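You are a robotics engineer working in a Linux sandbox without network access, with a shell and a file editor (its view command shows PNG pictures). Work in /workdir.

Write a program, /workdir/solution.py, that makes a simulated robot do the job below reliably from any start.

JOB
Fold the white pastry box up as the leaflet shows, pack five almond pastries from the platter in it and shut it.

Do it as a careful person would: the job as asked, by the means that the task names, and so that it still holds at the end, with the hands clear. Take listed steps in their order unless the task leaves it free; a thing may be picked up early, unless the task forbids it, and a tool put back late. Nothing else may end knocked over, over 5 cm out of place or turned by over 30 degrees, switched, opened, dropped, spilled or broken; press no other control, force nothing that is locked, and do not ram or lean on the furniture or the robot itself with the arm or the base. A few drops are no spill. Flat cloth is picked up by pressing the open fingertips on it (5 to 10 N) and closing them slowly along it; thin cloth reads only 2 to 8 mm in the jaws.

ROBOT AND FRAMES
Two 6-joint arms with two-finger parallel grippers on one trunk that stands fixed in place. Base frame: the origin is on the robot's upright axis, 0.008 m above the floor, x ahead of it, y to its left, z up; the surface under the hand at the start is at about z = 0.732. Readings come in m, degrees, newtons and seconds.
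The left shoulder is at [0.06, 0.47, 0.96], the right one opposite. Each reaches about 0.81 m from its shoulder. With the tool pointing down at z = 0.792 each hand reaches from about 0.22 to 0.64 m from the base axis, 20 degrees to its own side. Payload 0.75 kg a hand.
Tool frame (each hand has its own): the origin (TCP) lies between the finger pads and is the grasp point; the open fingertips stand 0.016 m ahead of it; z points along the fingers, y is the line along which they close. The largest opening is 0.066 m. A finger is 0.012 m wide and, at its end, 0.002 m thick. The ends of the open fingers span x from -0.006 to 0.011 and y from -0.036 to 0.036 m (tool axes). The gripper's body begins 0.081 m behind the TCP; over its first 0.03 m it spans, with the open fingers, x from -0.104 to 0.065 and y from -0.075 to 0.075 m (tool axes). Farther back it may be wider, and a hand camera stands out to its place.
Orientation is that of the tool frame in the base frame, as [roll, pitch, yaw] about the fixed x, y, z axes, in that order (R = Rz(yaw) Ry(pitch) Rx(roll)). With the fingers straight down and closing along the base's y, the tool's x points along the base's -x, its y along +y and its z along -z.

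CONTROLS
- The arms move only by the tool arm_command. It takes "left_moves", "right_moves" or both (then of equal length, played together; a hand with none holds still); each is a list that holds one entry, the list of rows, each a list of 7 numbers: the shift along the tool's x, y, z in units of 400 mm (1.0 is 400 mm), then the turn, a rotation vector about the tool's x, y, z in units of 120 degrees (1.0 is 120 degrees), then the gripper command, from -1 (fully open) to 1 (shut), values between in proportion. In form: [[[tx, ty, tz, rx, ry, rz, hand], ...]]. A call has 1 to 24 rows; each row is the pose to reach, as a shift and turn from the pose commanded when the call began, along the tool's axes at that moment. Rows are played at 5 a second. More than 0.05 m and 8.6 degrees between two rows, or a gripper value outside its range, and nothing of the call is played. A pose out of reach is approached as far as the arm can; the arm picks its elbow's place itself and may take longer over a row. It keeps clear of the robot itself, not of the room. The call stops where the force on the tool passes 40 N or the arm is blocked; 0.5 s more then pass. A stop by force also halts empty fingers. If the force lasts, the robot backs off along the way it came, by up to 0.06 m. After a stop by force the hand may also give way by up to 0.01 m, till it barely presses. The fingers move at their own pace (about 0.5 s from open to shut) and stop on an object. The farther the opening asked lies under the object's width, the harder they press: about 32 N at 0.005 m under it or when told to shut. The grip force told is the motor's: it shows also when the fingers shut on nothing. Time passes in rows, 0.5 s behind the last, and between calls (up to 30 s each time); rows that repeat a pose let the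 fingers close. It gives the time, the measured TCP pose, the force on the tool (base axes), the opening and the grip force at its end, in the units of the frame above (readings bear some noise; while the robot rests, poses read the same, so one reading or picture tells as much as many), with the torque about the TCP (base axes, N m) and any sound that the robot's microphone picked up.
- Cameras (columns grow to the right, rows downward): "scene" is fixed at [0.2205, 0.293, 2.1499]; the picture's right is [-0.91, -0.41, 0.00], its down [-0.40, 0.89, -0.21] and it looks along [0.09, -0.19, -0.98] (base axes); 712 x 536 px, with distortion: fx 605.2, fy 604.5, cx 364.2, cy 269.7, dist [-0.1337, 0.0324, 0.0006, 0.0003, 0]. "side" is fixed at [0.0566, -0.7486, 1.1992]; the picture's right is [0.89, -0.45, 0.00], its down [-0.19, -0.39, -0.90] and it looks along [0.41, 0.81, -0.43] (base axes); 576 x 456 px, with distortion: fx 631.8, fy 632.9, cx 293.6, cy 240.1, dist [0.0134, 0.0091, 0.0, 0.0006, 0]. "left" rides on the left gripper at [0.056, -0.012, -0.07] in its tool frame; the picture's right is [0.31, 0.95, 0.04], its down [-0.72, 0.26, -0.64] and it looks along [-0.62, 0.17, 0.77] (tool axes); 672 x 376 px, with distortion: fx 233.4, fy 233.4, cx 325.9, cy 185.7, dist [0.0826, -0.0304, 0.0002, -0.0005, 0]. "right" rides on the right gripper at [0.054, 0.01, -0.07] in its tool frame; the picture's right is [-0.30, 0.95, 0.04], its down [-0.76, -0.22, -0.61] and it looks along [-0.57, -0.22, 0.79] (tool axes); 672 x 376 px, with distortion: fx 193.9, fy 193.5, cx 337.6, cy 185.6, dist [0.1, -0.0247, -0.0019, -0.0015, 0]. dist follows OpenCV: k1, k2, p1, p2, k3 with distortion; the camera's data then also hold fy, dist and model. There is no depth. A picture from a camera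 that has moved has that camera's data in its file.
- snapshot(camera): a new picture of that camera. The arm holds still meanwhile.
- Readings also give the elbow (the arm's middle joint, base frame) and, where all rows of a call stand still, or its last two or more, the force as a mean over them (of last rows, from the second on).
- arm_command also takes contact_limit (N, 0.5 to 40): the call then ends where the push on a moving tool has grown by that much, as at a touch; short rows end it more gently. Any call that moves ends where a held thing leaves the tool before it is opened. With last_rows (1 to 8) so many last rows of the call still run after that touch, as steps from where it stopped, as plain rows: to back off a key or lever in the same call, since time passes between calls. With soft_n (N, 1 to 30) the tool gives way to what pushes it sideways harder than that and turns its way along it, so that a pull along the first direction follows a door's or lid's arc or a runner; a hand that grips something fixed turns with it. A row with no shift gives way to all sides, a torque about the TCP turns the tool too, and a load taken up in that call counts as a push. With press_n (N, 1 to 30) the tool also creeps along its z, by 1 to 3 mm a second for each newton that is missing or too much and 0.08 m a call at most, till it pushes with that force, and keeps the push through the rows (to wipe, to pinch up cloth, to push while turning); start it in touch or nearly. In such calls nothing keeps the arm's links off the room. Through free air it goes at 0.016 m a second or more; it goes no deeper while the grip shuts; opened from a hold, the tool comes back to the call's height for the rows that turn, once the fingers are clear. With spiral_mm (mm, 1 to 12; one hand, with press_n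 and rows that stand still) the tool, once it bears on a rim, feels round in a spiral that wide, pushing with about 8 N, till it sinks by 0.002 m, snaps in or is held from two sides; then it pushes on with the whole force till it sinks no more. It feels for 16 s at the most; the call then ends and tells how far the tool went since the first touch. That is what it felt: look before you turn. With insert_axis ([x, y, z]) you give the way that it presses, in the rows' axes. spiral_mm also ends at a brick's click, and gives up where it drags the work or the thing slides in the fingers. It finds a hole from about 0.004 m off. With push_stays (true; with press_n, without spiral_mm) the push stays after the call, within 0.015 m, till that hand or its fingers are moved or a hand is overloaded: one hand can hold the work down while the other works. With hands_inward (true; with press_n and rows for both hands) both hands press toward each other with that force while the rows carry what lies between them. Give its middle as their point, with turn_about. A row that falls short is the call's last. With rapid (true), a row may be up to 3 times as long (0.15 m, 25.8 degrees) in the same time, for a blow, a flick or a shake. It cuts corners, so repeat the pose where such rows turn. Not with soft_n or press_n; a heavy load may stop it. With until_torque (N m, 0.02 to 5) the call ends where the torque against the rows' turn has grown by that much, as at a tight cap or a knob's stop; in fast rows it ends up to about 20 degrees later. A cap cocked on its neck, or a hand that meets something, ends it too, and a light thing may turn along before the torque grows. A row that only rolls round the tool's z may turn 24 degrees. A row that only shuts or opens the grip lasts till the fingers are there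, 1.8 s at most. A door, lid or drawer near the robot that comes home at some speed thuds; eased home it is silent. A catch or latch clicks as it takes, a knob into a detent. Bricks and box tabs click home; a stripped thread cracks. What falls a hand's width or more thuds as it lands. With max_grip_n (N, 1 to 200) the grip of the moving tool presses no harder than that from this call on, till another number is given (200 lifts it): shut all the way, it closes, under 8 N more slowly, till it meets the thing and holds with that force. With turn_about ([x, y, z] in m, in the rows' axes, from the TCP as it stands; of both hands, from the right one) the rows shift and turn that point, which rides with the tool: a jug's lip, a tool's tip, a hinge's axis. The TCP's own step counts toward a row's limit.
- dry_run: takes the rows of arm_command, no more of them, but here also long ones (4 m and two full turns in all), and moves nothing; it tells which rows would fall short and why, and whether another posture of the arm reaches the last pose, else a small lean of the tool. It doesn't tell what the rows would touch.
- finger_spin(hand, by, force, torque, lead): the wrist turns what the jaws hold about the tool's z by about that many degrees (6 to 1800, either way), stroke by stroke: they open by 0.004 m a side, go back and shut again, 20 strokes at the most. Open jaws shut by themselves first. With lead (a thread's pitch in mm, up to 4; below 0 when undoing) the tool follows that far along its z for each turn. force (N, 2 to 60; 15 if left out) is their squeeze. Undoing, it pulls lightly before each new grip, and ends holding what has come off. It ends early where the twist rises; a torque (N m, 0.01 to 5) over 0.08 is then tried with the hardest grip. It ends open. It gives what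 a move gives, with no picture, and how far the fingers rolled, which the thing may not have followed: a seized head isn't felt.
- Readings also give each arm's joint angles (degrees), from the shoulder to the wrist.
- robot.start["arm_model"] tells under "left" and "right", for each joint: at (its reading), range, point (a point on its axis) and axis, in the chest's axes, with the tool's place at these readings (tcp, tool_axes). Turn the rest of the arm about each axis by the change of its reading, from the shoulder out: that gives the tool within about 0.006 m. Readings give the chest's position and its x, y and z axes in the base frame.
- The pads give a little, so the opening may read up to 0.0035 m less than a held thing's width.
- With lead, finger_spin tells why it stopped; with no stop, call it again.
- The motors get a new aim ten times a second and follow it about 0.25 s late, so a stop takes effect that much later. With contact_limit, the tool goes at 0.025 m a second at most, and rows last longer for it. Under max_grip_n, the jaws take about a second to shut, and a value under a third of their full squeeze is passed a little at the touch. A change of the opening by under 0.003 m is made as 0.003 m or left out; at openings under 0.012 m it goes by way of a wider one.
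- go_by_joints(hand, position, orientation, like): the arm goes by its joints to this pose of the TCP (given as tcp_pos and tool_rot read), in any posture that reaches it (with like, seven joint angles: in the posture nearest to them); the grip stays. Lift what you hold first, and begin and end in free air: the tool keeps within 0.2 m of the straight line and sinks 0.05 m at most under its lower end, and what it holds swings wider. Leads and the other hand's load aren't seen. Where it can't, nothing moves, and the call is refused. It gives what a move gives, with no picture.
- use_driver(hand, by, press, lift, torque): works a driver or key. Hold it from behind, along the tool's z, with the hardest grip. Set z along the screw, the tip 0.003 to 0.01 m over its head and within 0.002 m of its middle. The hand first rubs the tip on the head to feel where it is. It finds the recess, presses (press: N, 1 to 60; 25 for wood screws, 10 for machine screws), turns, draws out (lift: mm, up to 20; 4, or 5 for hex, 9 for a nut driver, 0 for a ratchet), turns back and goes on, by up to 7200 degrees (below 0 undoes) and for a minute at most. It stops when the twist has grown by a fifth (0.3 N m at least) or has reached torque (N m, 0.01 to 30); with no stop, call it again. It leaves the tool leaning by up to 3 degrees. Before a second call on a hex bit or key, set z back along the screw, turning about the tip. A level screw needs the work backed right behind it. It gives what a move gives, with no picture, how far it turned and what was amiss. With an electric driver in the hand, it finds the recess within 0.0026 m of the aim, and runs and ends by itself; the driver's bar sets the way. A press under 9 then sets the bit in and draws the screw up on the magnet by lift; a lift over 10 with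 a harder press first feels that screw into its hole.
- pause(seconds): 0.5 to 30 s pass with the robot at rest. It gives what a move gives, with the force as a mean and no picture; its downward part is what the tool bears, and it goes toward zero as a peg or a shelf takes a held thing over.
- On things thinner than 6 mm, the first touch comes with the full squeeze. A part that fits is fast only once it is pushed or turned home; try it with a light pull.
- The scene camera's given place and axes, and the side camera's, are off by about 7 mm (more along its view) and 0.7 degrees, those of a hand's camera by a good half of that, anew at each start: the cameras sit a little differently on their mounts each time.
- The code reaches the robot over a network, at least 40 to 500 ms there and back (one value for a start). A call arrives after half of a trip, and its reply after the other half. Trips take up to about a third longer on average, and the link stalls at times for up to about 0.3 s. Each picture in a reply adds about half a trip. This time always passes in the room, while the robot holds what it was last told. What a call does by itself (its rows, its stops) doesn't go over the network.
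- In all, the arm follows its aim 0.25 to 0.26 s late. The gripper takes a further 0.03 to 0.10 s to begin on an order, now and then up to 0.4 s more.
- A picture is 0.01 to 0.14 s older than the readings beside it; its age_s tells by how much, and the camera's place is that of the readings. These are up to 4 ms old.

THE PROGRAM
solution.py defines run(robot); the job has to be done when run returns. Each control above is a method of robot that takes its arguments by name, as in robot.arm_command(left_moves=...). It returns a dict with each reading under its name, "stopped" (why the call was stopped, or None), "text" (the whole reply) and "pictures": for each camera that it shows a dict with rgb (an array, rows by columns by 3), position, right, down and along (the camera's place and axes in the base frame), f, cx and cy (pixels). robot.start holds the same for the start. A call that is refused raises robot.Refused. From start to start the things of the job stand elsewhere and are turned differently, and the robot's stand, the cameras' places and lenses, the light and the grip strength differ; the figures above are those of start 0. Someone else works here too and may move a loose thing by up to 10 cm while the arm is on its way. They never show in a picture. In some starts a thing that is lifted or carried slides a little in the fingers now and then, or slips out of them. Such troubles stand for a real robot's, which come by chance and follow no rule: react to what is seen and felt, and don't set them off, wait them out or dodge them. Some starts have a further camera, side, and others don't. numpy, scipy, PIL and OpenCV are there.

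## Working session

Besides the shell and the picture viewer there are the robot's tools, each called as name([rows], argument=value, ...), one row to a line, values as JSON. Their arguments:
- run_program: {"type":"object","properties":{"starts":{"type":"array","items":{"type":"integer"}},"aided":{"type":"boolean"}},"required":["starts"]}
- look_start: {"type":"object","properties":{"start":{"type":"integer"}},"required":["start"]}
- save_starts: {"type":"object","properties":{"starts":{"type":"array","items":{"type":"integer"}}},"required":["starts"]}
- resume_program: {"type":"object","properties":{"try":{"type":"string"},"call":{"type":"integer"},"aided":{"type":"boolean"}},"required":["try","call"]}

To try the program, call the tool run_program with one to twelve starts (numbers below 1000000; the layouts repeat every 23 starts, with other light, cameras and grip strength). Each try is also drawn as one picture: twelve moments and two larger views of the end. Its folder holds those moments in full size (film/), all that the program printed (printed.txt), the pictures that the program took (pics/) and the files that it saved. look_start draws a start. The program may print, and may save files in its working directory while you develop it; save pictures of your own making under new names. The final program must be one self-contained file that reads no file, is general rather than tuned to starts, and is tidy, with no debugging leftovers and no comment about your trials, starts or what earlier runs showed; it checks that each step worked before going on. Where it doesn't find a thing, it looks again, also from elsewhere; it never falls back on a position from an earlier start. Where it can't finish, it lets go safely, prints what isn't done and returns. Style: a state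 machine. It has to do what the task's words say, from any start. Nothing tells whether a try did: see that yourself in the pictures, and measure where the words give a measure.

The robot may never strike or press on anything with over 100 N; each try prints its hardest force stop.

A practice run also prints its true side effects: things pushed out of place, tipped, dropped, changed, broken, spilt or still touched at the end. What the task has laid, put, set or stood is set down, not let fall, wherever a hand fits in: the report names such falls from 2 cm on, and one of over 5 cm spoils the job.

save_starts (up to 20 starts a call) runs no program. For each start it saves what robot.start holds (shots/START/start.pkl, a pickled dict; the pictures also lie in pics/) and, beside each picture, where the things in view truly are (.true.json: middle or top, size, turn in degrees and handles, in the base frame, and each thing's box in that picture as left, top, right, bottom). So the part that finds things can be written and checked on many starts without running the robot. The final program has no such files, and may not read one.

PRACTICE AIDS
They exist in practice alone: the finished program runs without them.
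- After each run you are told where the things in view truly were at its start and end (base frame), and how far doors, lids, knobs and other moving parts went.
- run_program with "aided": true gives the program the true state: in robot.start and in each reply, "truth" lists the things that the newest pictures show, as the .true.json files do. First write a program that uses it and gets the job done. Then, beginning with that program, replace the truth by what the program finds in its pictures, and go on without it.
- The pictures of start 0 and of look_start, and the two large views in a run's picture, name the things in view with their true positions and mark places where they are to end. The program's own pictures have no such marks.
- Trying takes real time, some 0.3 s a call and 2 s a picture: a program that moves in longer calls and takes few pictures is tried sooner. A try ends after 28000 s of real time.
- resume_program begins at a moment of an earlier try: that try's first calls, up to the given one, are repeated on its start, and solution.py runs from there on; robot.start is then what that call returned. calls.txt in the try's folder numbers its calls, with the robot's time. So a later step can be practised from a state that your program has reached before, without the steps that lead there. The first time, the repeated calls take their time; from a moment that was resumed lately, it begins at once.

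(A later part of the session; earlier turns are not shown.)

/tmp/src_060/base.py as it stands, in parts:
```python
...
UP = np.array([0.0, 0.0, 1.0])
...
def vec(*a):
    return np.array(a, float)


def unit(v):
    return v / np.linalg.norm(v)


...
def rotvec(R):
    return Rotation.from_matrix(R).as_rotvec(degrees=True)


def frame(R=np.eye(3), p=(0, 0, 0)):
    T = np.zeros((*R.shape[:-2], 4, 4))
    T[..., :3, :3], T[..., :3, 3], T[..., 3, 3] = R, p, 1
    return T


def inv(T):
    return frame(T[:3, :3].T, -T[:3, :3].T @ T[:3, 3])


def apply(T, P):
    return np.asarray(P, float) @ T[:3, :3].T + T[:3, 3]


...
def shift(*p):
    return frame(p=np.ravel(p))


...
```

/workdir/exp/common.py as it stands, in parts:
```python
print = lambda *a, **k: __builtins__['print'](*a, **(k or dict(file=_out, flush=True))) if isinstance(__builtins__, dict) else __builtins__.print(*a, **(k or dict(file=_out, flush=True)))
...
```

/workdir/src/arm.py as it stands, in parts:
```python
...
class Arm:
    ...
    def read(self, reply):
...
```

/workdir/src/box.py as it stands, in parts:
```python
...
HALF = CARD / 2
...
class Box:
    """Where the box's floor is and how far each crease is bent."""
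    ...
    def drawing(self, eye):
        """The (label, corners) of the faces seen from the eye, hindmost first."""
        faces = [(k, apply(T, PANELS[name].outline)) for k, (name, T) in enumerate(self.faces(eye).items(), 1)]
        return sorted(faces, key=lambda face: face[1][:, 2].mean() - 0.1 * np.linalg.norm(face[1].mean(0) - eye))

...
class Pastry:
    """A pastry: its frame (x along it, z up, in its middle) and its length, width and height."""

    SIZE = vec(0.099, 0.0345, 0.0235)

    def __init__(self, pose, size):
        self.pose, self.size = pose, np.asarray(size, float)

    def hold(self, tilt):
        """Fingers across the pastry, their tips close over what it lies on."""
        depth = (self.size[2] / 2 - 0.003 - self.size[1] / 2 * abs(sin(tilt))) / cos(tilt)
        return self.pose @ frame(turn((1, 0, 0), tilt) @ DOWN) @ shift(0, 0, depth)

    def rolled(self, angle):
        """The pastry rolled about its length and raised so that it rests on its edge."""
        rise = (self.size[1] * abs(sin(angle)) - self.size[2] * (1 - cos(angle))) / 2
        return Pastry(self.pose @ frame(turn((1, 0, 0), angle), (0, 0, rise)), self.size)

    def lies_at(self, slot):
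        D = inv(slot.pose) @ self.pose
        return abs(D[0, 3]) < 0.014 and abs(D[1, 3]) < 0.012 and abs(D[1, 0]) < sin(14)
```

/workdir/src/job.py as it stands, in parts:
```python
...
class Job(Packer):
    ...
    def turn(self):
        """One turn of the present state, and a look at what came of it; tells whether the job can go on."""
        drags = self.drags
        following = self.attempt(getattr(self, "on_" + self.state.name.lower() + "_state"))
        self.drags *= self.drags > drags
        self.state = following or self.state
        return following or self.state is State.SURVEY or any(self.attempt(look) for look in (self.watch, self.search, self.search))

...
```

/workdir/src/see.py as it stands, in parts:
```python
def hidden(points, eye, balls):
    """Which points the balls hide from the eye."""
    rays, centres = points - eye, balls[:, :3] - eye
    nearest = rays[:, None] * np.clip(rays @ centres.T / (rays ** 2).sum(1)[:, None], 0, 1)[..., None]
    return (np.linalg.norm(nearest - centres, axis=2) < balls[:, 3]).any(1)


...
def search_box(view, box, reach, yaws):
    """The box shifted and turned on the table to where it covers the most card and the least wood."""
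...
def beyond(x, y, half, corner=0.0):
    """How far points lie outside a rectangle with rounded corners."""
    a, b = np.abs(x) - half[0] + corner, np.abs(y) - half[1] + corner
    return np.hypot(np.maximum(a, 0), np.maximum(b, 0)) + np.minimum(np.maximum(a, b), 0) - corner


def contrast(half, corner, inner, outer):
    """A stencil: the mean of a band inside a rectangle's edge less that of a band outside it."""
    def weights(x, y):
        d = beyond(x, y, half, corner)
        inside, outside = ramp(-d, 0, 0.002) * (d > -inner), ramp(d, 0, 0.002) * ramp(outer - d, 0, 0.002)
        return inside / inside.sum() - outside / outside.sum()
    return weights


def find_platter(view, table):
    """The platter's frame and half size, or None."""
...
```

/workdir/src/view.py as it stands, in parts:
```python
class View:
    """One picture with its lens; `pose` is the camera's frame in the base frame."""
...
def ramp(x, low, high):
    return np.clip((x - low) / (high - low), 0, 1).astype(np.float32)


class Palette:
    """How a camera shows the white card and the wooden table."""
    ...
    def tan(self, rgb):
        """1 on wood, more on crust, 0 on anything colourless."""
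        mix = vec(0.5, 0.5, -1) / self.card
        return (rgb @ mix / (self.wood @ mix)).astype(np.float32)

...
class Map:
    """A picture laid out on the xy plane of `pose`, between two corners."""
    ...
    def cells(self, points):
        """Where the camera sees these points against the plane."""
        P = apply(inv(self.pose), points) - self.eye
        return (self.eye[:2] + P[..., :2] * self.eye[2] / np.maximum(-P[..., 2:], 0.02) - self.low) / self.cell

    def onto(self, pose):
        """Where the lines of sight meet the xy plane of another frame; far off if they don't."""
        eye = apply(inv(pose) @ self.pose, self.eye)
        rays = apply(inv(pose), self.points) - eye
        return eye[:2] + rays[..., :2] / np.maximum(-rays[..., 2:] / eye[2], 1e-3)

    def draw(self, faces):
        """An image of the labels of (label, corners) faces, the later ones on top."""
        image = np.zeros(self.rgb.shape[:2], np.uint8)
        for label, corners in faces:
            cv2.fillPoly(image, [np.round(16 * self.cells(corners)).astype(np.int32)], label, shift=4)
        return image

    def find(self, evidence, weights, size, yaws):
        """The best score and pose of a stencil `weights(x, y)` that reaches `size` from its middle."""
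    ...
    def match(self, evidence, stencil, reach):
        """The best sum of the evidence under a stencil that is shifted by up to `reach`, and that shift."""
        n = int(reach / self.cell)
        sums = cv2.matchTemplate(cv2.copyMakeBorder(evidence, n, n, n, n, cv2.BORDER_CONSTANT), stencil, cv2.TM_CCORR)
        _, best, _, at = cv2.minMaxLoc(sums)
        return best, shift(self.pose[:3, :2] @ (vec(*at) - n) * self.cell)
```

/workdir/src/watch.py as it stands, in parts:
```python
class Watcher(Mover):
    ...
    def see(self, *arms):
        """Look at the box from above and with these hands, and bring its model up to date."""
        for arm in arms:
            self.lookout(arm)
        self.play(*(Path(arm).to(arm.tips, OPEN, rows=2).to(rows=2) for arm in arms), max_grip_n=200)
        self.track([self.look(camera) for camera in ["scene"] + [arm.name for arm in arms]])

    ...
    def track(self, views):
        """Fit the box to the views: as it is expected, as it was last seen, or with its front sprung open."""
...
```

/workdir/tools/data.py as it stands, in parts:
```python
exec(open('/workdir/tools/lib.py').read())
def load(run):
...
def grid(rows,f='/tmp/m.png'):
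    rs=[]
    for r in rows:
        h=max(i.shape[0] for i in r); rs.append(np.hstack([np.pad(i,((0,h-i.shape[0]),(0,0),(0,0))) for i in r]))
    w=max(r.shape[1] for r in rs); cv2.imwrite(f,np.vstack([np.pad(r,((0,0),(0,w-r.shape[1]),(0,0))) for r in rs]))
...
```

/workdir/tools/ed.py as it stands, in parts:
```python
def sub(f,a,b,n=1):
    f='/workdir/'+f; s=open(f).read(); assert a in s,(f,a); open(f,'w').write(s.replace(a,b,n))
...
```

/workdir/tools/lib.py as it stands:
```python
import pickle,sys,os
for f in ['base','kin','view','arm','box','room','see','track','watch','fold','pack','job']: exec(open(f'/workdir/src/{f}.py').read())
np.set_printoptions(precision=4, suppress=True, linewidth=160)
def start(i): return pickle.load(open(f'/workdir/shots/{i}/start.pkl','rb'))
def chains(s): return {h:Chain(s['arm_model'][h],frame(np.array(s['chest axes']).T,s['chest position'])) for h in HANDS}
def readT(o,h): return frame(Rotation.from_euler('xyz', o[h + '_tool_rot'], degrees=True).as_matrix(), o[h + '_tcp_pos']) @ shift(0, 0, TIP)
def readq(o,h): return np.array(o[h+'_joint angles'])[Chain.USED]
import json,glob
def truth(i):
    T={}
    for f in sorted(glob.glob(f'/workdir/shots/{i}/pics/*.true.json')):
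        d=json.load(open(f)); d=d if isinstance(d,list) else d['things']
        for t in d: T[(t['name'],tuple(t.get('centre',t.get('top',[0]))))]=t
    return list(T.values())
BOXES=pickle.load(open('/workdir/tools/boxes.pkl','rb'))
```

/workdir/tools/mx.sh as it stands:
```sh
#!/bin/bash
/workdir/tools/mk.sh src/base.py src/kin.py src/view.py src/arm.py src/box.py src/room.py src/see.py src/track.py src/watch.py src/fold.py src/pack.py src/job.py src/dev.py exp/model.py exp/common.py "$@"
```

View /tmp/m.png

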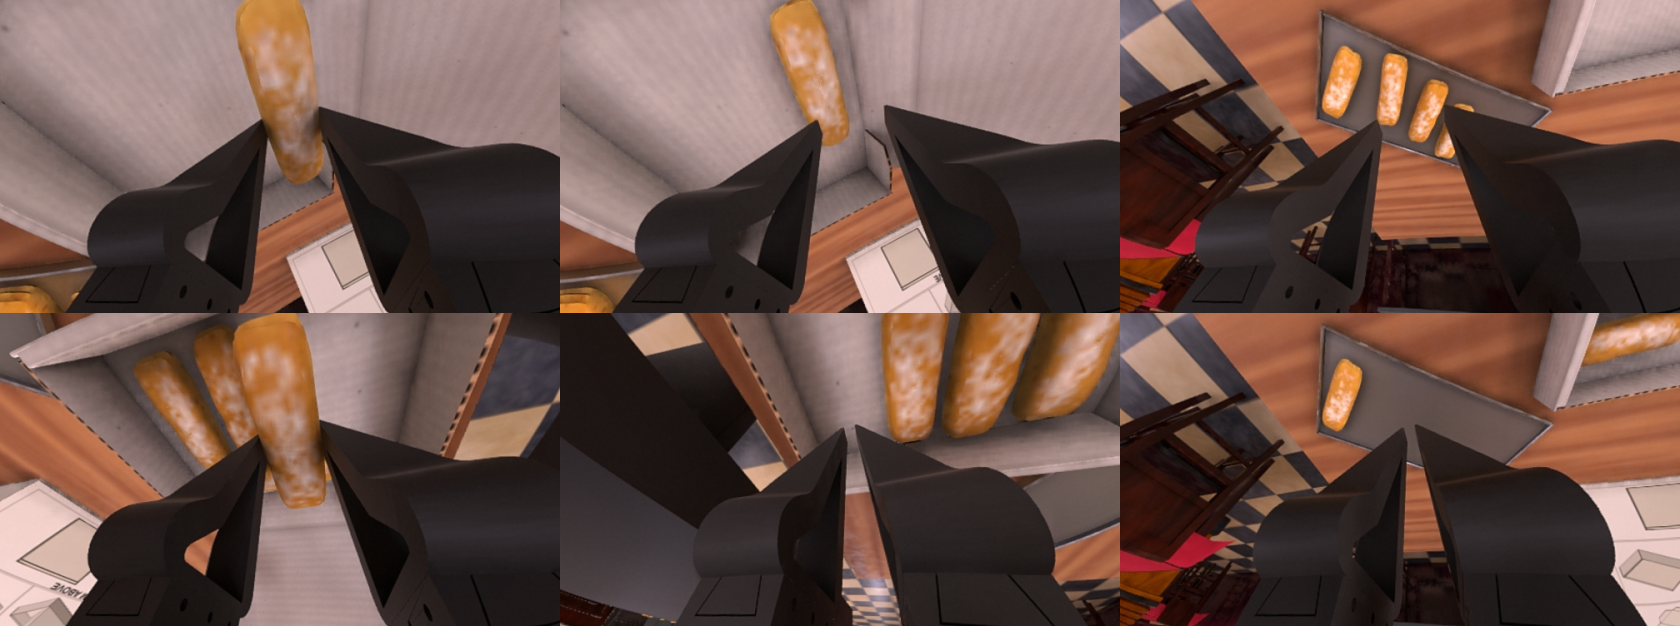

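```bash
cd /workdir && cat > /tmp/col.py <<'E'
exec(open('/workdir/tools/data.py').read())
rows=[[],[],[],[]]
for i in range(12):
    s=start(i); T=truth(i); ps=[t for t in T if t['name']=='almond pastry']; pl=[t for t in T if t['name']=='platter'][0]; z=pl['foot_top_z'][0]
    v=View(s['pictures']['scene']); v.palette=p=Palette(Map(v,shift(0,0,z),(0.25,-0.35),(0.62,0.55),0.005).rgb)
    c=Map(v,frame(turn(UP,pl['yaw']),(*pl['centre'][:2],z+.016)),(-.11,-.2),(.11,.2),.002)
    w=p.wood/p.card; n=c.rgb/p.card
    m=(c.tan>1.0)&(beyond(*apply(inv(c.pose),c.points)[...,:2].transpose(2,0,1),(.05,.13))<0)
    hue=lambda n:(n[...,1]-n[...,2])/(n[...,0]-n[...,2]+1e-6)
    wd=(c.tan>.6)&(beyond(*apply(inv(c.pose),c.points)[...,:2].transpose(2,0,1),(.09,.19))>0)
    print(i,w.round(2),np.median(n[m],0).round(2) if m.any() else '', np.percentile(hue(n[wd]),(10,50,90)).round(2), np.percentile(hue(n[m]),(10,50,90)).round(2) if m.any() else '')
    y=((n[...,1]-n[...,2])-hue(w)*(n[...,0]-n[...,2]))/(w[0]-w[2])
    g=lambda a:np.dstack([np.clip(a*255,0,255).astype(np.uint8)]*3)
    rows[0].append(c.rgb[...,::-1].astype(np.uint8)); rows[1].append(g(y*2+.2)); rows[2].append(g(c.tan/2))
grid(rows[:3])
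E
python3 /tmp/col.py
```

```text
0 [0.65 0.49 0.32] [0.94 0.72 0.41] [0.47 0.51 0.54] [0.56 0.59 0.63]Traceback (most recent call last):
  File "/tmp/col.py", line 4, in <module>
    s=start(i); T=truth(i); ps=[t for t in T if t['name']=='almond pastry']; pl=[t for t in T if t['name']=='platter'][0]; z=pl['foot_top_z'][0]
                                                                                ~~~~~~~~~~~~~~~~~~~~~~~~~~~~~~~~~~~~~~^^^
IndexError: list index out of range
```

View /tmp/m.png

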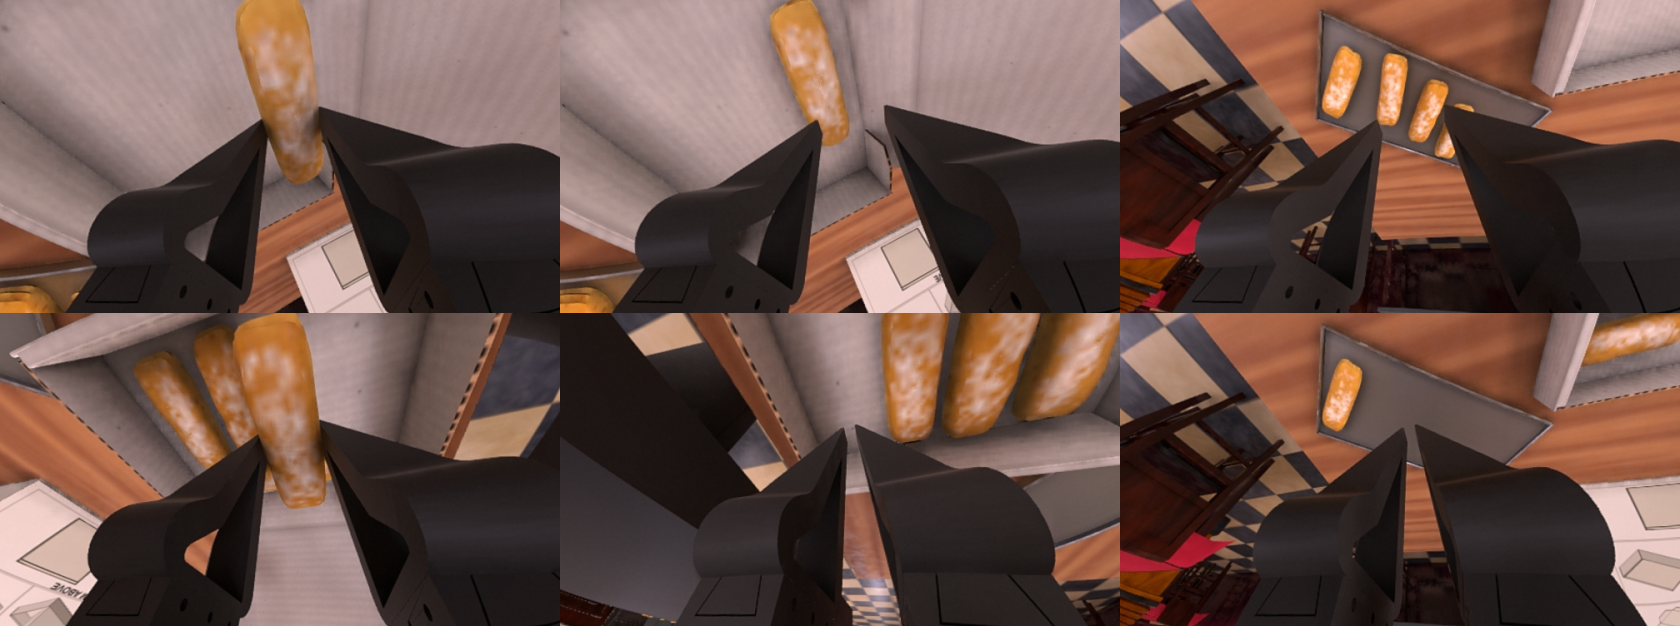

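```bash
cd /workdir && python3 - <<'E'
s=open('/tmp/col.py').read()
s=s.replace("pl=[t for t in T if t['name']=='platter'][0]; z=pl['foot_top_z'][0]","z=ps[0]['foot_top_z'][0]-.004")
s=s.replace("frame(turn(UP,pl['yaw']),(*pl['centre'][:2],z+.016))","shift(0,0,.01)@find_platter(v,z)[0]@frame(turn(UP,90))")
open('/tmp/col.py','w').write(s)
E
python3 /tmp/col.py
```

```text
0 [0.65 0.49 0.32] [0.94 0.73 0.42] [0.47 0.5  0.54] [0.56 0.59 0.63]
1 [0.8  0.61 0.32] [0.97 0.71 0.37] [0.57 0.59 0.62] [0.52 0.57 0.66]
2 [0.68 0.47 0.31] [0.96 0.76 0.4 ] [0.4  0.43 0.45] [0.58 0.62 0.68]
3 [0.74 0.49 0.33] [0.91 0.69 0.39] [0.35 0.38 0.41] [0.52 0.57 0.64]
4 [0.68 0.51 0.32] [0.78 0.54 0.26] [0.5  0.53 0.56] [0.5  0.54 0.56]
5 [0.75 0.52 0.39] [0.96 0.7  0.37] [0.32 0.35 0.38] [0.51 0.56 0.59]
6 [0.83 0.56 0.41] [0.92 0.68 0.32] [0.31 0.34 0.37] [0.55 0.59 0.63]
7 [0.75 0.52 0.39] [0.98 0.68 0.39] [0.35 0.38 0.41] [0.45 0.48 0.51]
8 [0.78 0.49 0.27] [1.09 0.78 0.43] [0.4  0.42 0.45] [0.47 0.52 0.57]
9 [0.71 0.51 0.26] [0.92 0.67 0.32] [0.52 0.54 0.57] [0.55 0.57 0.62]
10 [0.59 0.42 0.25] [0.91 0.63 0.32] [0.46 0.48 0.5 ] [0.47 0.51 0.56]
11 [0.76 0.54 0.38] [0.88 0.66 0.35] [0.38 0.41 0.44] [0.54 0.58 0.61]
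```

```bash
cd /workdir && cat src/track.py | sed -n 1,75p
```

```text
class Model:
    """The blank's corners and marks along its cut edges, each with the number of its panel."""

    def __init__(self):
        panels = list(PANELS.values())
        self.low, self.high = (np.array([f(panel.outline, 0)[:2] for panel in panels])[:, None] for f in (np.min, np.max))
        self.corners = np.vstack([panel.outline for panel in panels])
        self.corner_panels = np.repeat(range(len(panels)), [len(panel.outline) for panel in panels])
        self.splits = np.flatnonzero(np.diff(self.corner_panels)) + 1
        numbers = np.repeat(range(len(panels)), [len(panel.marks) for panel in panels])
        flat = np.vstack([apply(panel.flat, panel.marks + 0.0005 * np.cross(panel.ways, UP)) for panel in panels])
        cut = ~self.crossings(Box(np.eye(4)).frames(), vec(0, 0, 1), flat)[0].any(0)
        self.mark_panels, self.marks = numbers[cut], np.vstack([panel.marks for panel in panels])[cut]
        self.ways = np.vstack([panel.ways for panel in panels])[cut]

    def crossings(self, frames, eye, points):
        """For each panel and point: whether the line of sight crosses the panel, and at what part of the way."""
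        start, rays = (eye - frames[:, None, :3, 3]) @ frames[:, :3, :3], (points - eye) @ frames[:, :3, :3]
        part = -start[..., 2:] / (rays[..., 2:] + 1e-12)
        at = start[..., :2] + part * rays[..., :2]
        within = (at > self.low) & (at < self.high)
        return within[..., 0] & within[..., 1], part[..., 0]


MODEL_MARKS = Model()


class Evidence:
    """What one picture shows of the box: card against the wooden table, and brown cut edges against card."""

    CELL = 0.0014

    def __init__(self, view, boxes):
        self.eye, box, rim = view.pose[:3, 3], boxes[0], np.vstack([box.rim() for box in boxes])
        toward = unit(self.eye - rim.mean(0))
        pose = frame(tool_axes(toward, box.pose[:3, 1] + 0.1 * box.pose[:3, 0]), rim.mean(0))
        P, eye = apply(inv(pose), rim), apply(inv(pose), self.eye)
        reach = np.clip(P[:, :2] * eye[2] / np.maximum(eye[2] - P[:, 2:], 0.02), -0.33, 0.33)
        chart = self.chart = Map(view, pose, reach.min(0) - 0.07, reach.max(0) + 0.07, self.CELL)
        self.region = chart.card * chart.plain - chart.wood
        self.region[chart.draw([(1, apply(box.pose @ shift(0, 0, z), 0.88 * PANELS["floor"].outline)) for z in (0, 0.012)]) > 0] = 0
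        self.pixel = np.linalg.norm(eye) / view.focal[0] / self.CELL
        self.image = np.dstack([chart.white, chart.card])

    def cover(self, frames):
        """The mask of the panels in these frames."""
        model, R, p = MODEL_MARKS, frames[:, :3, :3], frames[:, :3, 3]
        faces = p + HALF * R[:, :, 2] * np.sign(((self.eye - p) * R[:, :, 2]).sum(1))[:, None]
        corners = np.einsum("nij,nj->ni", R[model.corner_panels], model.corners) + faces[model.corner_panels]
        mask = np.zeros(self.region.shape, np.uint8)
        for face in np.split(np.round(16 * self.chart.cells(corners)).astype(np.int32), model.splits):
            cv2.fillPoly(mask, [face], 1, shift=4)
        return mask

    def misfit(self, box):
        """The wood seen within the box's outline and the card seen outside it, as a share of the card within."""
        mask = self.cover(box.frames()) > 0
        return ((self.region[mask] < -0.5).sum() + (self.region[~mask] > 0.5).sum() + 300) / ((self.region[mask] > 0.5).sum() + 1)

    def score(self, frames):
        """How well the panels in these frames explain the picture, in square millimetres."""
        model, chart, mask = MODEL_MARKS, self.chart, self.cover(frames)
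        R, p = frames[:, :3, :3], frames[:, :3, 3]
        area = cv2.mean(self.region, mask)[0] * cv2.countNonZero(mask) * (1000 * self.CELL) ** 2
        R = R[model.mark_panels]
        marks, ways = np.einsum("nij,nj->ni", R, model.marks) + p[model.mark_panels], np.einsum("nij,nj->ni", R, model.ways)
        rays = self.eye - marks
        facing = (np.cross(ways, R[:, :, 2]) * rays).sum(1) / np.linalg.norm(rays, axis=1)
        marks, ways, facing = marks[facing > 0.2], ways[facing > 0.2], facing[facing > 0.2]
        crossed, part = model.crossings(frames, self.eye, marks)
        cells = chart.cells(marks)
        across = (chart.cells(marks + 0.004 * ways) - cells)[:, ::-1] * (1, -1)
        length = np.linalg.norm(across, axis=1)
```

```bash
cd /workdir && cat > src/crust.py <<'E'


class Crust:
    """What one picture shows of the pastries."""

    def __init__(self, view, box, platter):
        self.view, self.platter = view, platter
        self.faces, self.level = box.drawing(view.pose[:3, 3]), box.pose[2, 3] + 0.002

    def evidence(self, chart, others):
        """1 on a pastry, -1 on what lies under one, and about 0 where one could be hidden."""
        labels, wood = chart.draw(self.faces), self.view.palette.wood
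        on_platter = beyond(*np.moveaxis(chart.onto(self.platter[0]), -1, 0), self.platter[1]) < 0
        covered = ndimage.binary_erosion((labels > 0) | on_platter, iterations=int(0.007 / chart.cell), border_value=1)
        unlike = np.linalg.norm(chart.rgb - wood * np.minimum(1.08, chart.rgb @ wood / (wood @ wood))[..., None], axis=-1)
        found = ramp(chart.tan, 0.3, 0.9) * np.maximum(covered, ramp(unlike / np.linalg.norm(wood), 0.06, 0.14))
        sugar = ndimage.grey_closing(found, int(0.022 / chart.cell)) * ramp(chart.bright, 0.7, 0.9)
        found = np.maximum(found, sugar)
        evidence = found - (1 - found) * (labels < 2) * ramp(chart.bright, 0.12, 0.22)
        return np.where(self.cover(chart, *others), np.float32(-0.1), evidence)

    def cover(self, chart, *pastries):
        image = np.zeros(chart.tan.shape, np.float32)
        for pastry in pastries:
            cv2.fillConvexPoly(image, cv2.convexHull(np.round(16 * chart.cells(pastry.skin())).astype(np.int32)), 1, shift=4)
        return image

    def fit(self, pastry, others, reach, scales=(1,)):
        """The pastry moved by up to `reach` to where it is seen, and how fully it is seen there."""
        x, y = pastry.pose[:2, 3]
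        chart = Map(self.view, pastry.pose, (-0.085, -0.055), (0.085, 0.055), 0.001)
        evidence, options = self.evidence(chart, others), []
        for yaw, scale in itertools.product(np.arange(-9, 10, 1.5), scales):
            size = pastry.size * scale
            trial = Pastry(frame(turn(UP, yaw) @ pastry.pose[:3, :3], (x, y, self.level + size[2] / 2)), size)
            stencil = cv2.blur(self.cover(chart, trial), (5, 5))
            score, move = chart.match(evidence, stencil, reach)
            options.append((score - abs(yaw), Pastry(move @ trial.pose, size), score / stencil.sum()))
        return max(options, key=lambda option: option[0])[1:]

    def check(self, pastries, scales=(1,)):
        """Those of these pastries that are seen, each where it is seen."""
        pastries, shares = list(pastries), [0] * len(pastries)
        for reach, k in itertools.product((0.008, 0.004), range(len(pastries))):
            pastries[k], shares[k] = self.fit(pastries[k], pastries[:k] + pastries[k + 1:], reach, scales)
        return [pastry for pastry, share in zip(pastries, shares) if share > 0.4]

    def search(self, pastries, size, middle):
        """The pastries, with those that are seen besides them round `middle`."""
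        chart, pastries = Map(self.view, shift(*middle[:2], self.level + size[2] / 2), (-0.27, -0.33), (0.27, 0.33), 0.0025), list(pastries)
        while len(pastries) < 5:
            score, pose = chart.find(self.evidence(chart, pastries), contrast(size / 2, 0.008, 1, 0.007, 0.5), 0.07, range(0, 180, 5))
            pastry, share = self.fit(Pastry(pose, size), pastries, 0.004)
            self.scores = getattr(self, 'scores', []) + [(round(score, 2), round(share, 2))]
            if score < 0.6 or share < 0.4:
                break
            pastries.append(pastry)
        return pastries
E
python3 - <<'E'
exec(open('/workdir/tools/ed.py').read())
sub('src/see.py','''def contrast(half, corner, inner, outer):
    """A stencil: the mean of a band inside a rectangle's edge less that of a band outside it."""''','''def contrast(half, corner, inner, outer, part=1.0):
    """A stencil: the mean of a band inside a rectangle's edge less a part of that of a band outside it."""''')
sub('src/see.py','- outside / outside.sum()','- part * outside / outside.sum()')
sub('src/box.py','''    def hold(self, tilt):''','''    def skin(self):
        """Points on the rounded corners."""
        return apply(self.pose, np.sign(self.WAYS) * (self.size / 2 - 0.009) + 0.009 * self.WAYS)

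    def hold(self, tilt):''')
sub('src/box.py','''    SIZE = vec(0.099, 0.0345, 0.0235)
''','''    SIZE = vec(0.099, 0.0345, 0.0235)
    WAYS = np.array([unit(way) for way in itertools.product((-1, -0.1, 0.1, 1), repeat=3)])
''')
sub('tools/lib.py',"'track',","'track','crust',")
sub('tools/mx.sh',"src/track.py","src/track.py src/crust.py")
E
cat > tools/evalcrust.py <<'E'
exec(open('/workdir/tools/data.py').read())
import time
def tp(ts): return [Pastry(frame(turn(UP,t['yaw']),t['centre']),t['size']) for t in ts if t['name']=='almond pastry']
def errs(ps,T):
    out=[]
    for p in ps:
        if not T: break
        t=min(T,key=lambda t:np.linalg.norm(t.pose[:3,3]-p.pose[:3,3])); d=(p.pose[:3,3]-t.pose[:3,3])*1000; y=(rotvec(t.pose[:3,:3].T@p.pose[:3,:3])[2]+90)%180-90
        out.append(f'{d[0]:.0f},{d[1]:.0f}/{y:.0f}')
    return ' '.join(out)
def show(c,ps,mid,half=(.2,.13),cell=.0016):
    ch=Map(c.view,shift(*mid[:2],c.level+.012),(-half[0],-half[1]),half,cell); e=c.evidence(ch,[]); im=ch.rgb[...,::-1].astype(np.uint8).copy()
    ev=np.dstack([((e+1)*127).astype(np.uint8)]*3)
    for p in ps:
        for i in (im,ev): cv2.polylines(i,[cv2.convexHull(np.round(16*ch.cells(p.skin())).astype(np.int32))],True,(0,200,0),1,cv2.LINE_AA,4)
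    return im[::-1],ev[::-1]
if __name__=='__main__':
  ims=[]
  for i in range(12):
    s=start(i); T=tp(truth(i)); z=T[0].pose[2,3]-T[0].size[2]/2-.004
    v=View(s['pictures']['scene']); v.palette=Palette(Map(v,shift(0,0,z),(0.25,-0.35),(0.62,0.55),0.005).rgb)
    box=search_box(v,Box(shift(.42,.15,z+HALF)),.25,range(-48,49,4)); pl=find_platter(v,z)
    t0=time.time(); c=Crust(v,box,pl); ps=c.check(c.search([],Pastry.SIZE,(pl[0][:3,3]+box.pose[:3,3])/2))
    print(i,len(T),len(ps),errs(ps,T),' '.join(f'{a:.1f}/{b:.1f}' for a,b in c.scores),f'{time.time()-t0:.1f}s'); ims+=show(c,ps,pl[0][:3,3])
  grid([ims[k:k+6] for k in range(0,24,6)])
E
OMP_NUM_THREADS=1 python3 tools/evalcrust.py
```

```text
0 5 5 3,2/0 4,2/1 3,1/1 4,2/-0 3,1/0 1.4/0.8 1.4/0.8 1.4/0.8 1.3/0.8 1.3/0.7 0.6s
1 5 5 -9,5/0 -10,4/1 -10,4/-0 -9,3/-1 -9,4/1 1.3/0.9 1.3/0.9 1.3/0.9 1.2/0.9 1.2/0.8 0.6s
2 5 3 23,15/-0 23,16/-0 25,15/-0 1.1/1.0 1.1/0.9 1.1/1.0 0.7/0.2 0.5s
3 5 4 -20,20/-1 -23,28/-3 28,-3/10 -21,20/-1 1.2/0.9 1.0/0.6 0.9/0.7 0.9/0.6 0.5/0.2 0.6s
4 5 5 -13,4/1 -13,7/-0 -12,6/0 -12,5/0 -12,6/2 1.0/0.9 1.0/0.9 1.0/0.9 1.0/0.9 1.0/0.9 0.6s
5 5 4 10,15/-0 10,14/0 8,15/2 14,16/-17 1.0/0.9 1.0/1.0 0.9/0.9 0.9/0.5 0.3/0.0 0.5s
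6 5 5 -0,-12/1 1,-13/0 3,-11/1 2,-13/1 1,-14/-0 1.2/1.0 1.2/1.0 1.1/1.0 1.1/1.0 1.1/1.0 0.6s
7 5 5 13,-2/2 12,-3/0 13,-1/3 14,-0/2 15,-1/3 1.1/0.9 1.1/0.9 1.1/0.8 1.1/0.9 1.0/1.0 0.6s
8 5 5 -12,-1/0 -14,-0/0 -14,2/0 -18,2/4 -16,-0/0 1.3/0.8 1.3/0.8 1.3/0.8 1.2/0.7 1.1/0.6 0.6s
9 5 5 2,5/0 8,3/-2 5,6/0 5,5/1 2,4/0 1.3/0.9 1.3/0.8 1.3/0.9 1.3/0.9 1.1/0.6 0.6s
10 5 5 22,-0/2 22,1/2 23,1/1 23,0/2 23,2/1 1.3/0.9 1.2/0.9 1.1/1.0 1.1/0.9 1.1/0.9 0.6s
11 5 5 13,-2/0 13,-0/0 15,-1/0 19,-4/-3 14,-1/0 1.2/0.9 1.2/0.9 1.1/0.9 1.1/0.8 1.1/1.0 0.6s
```

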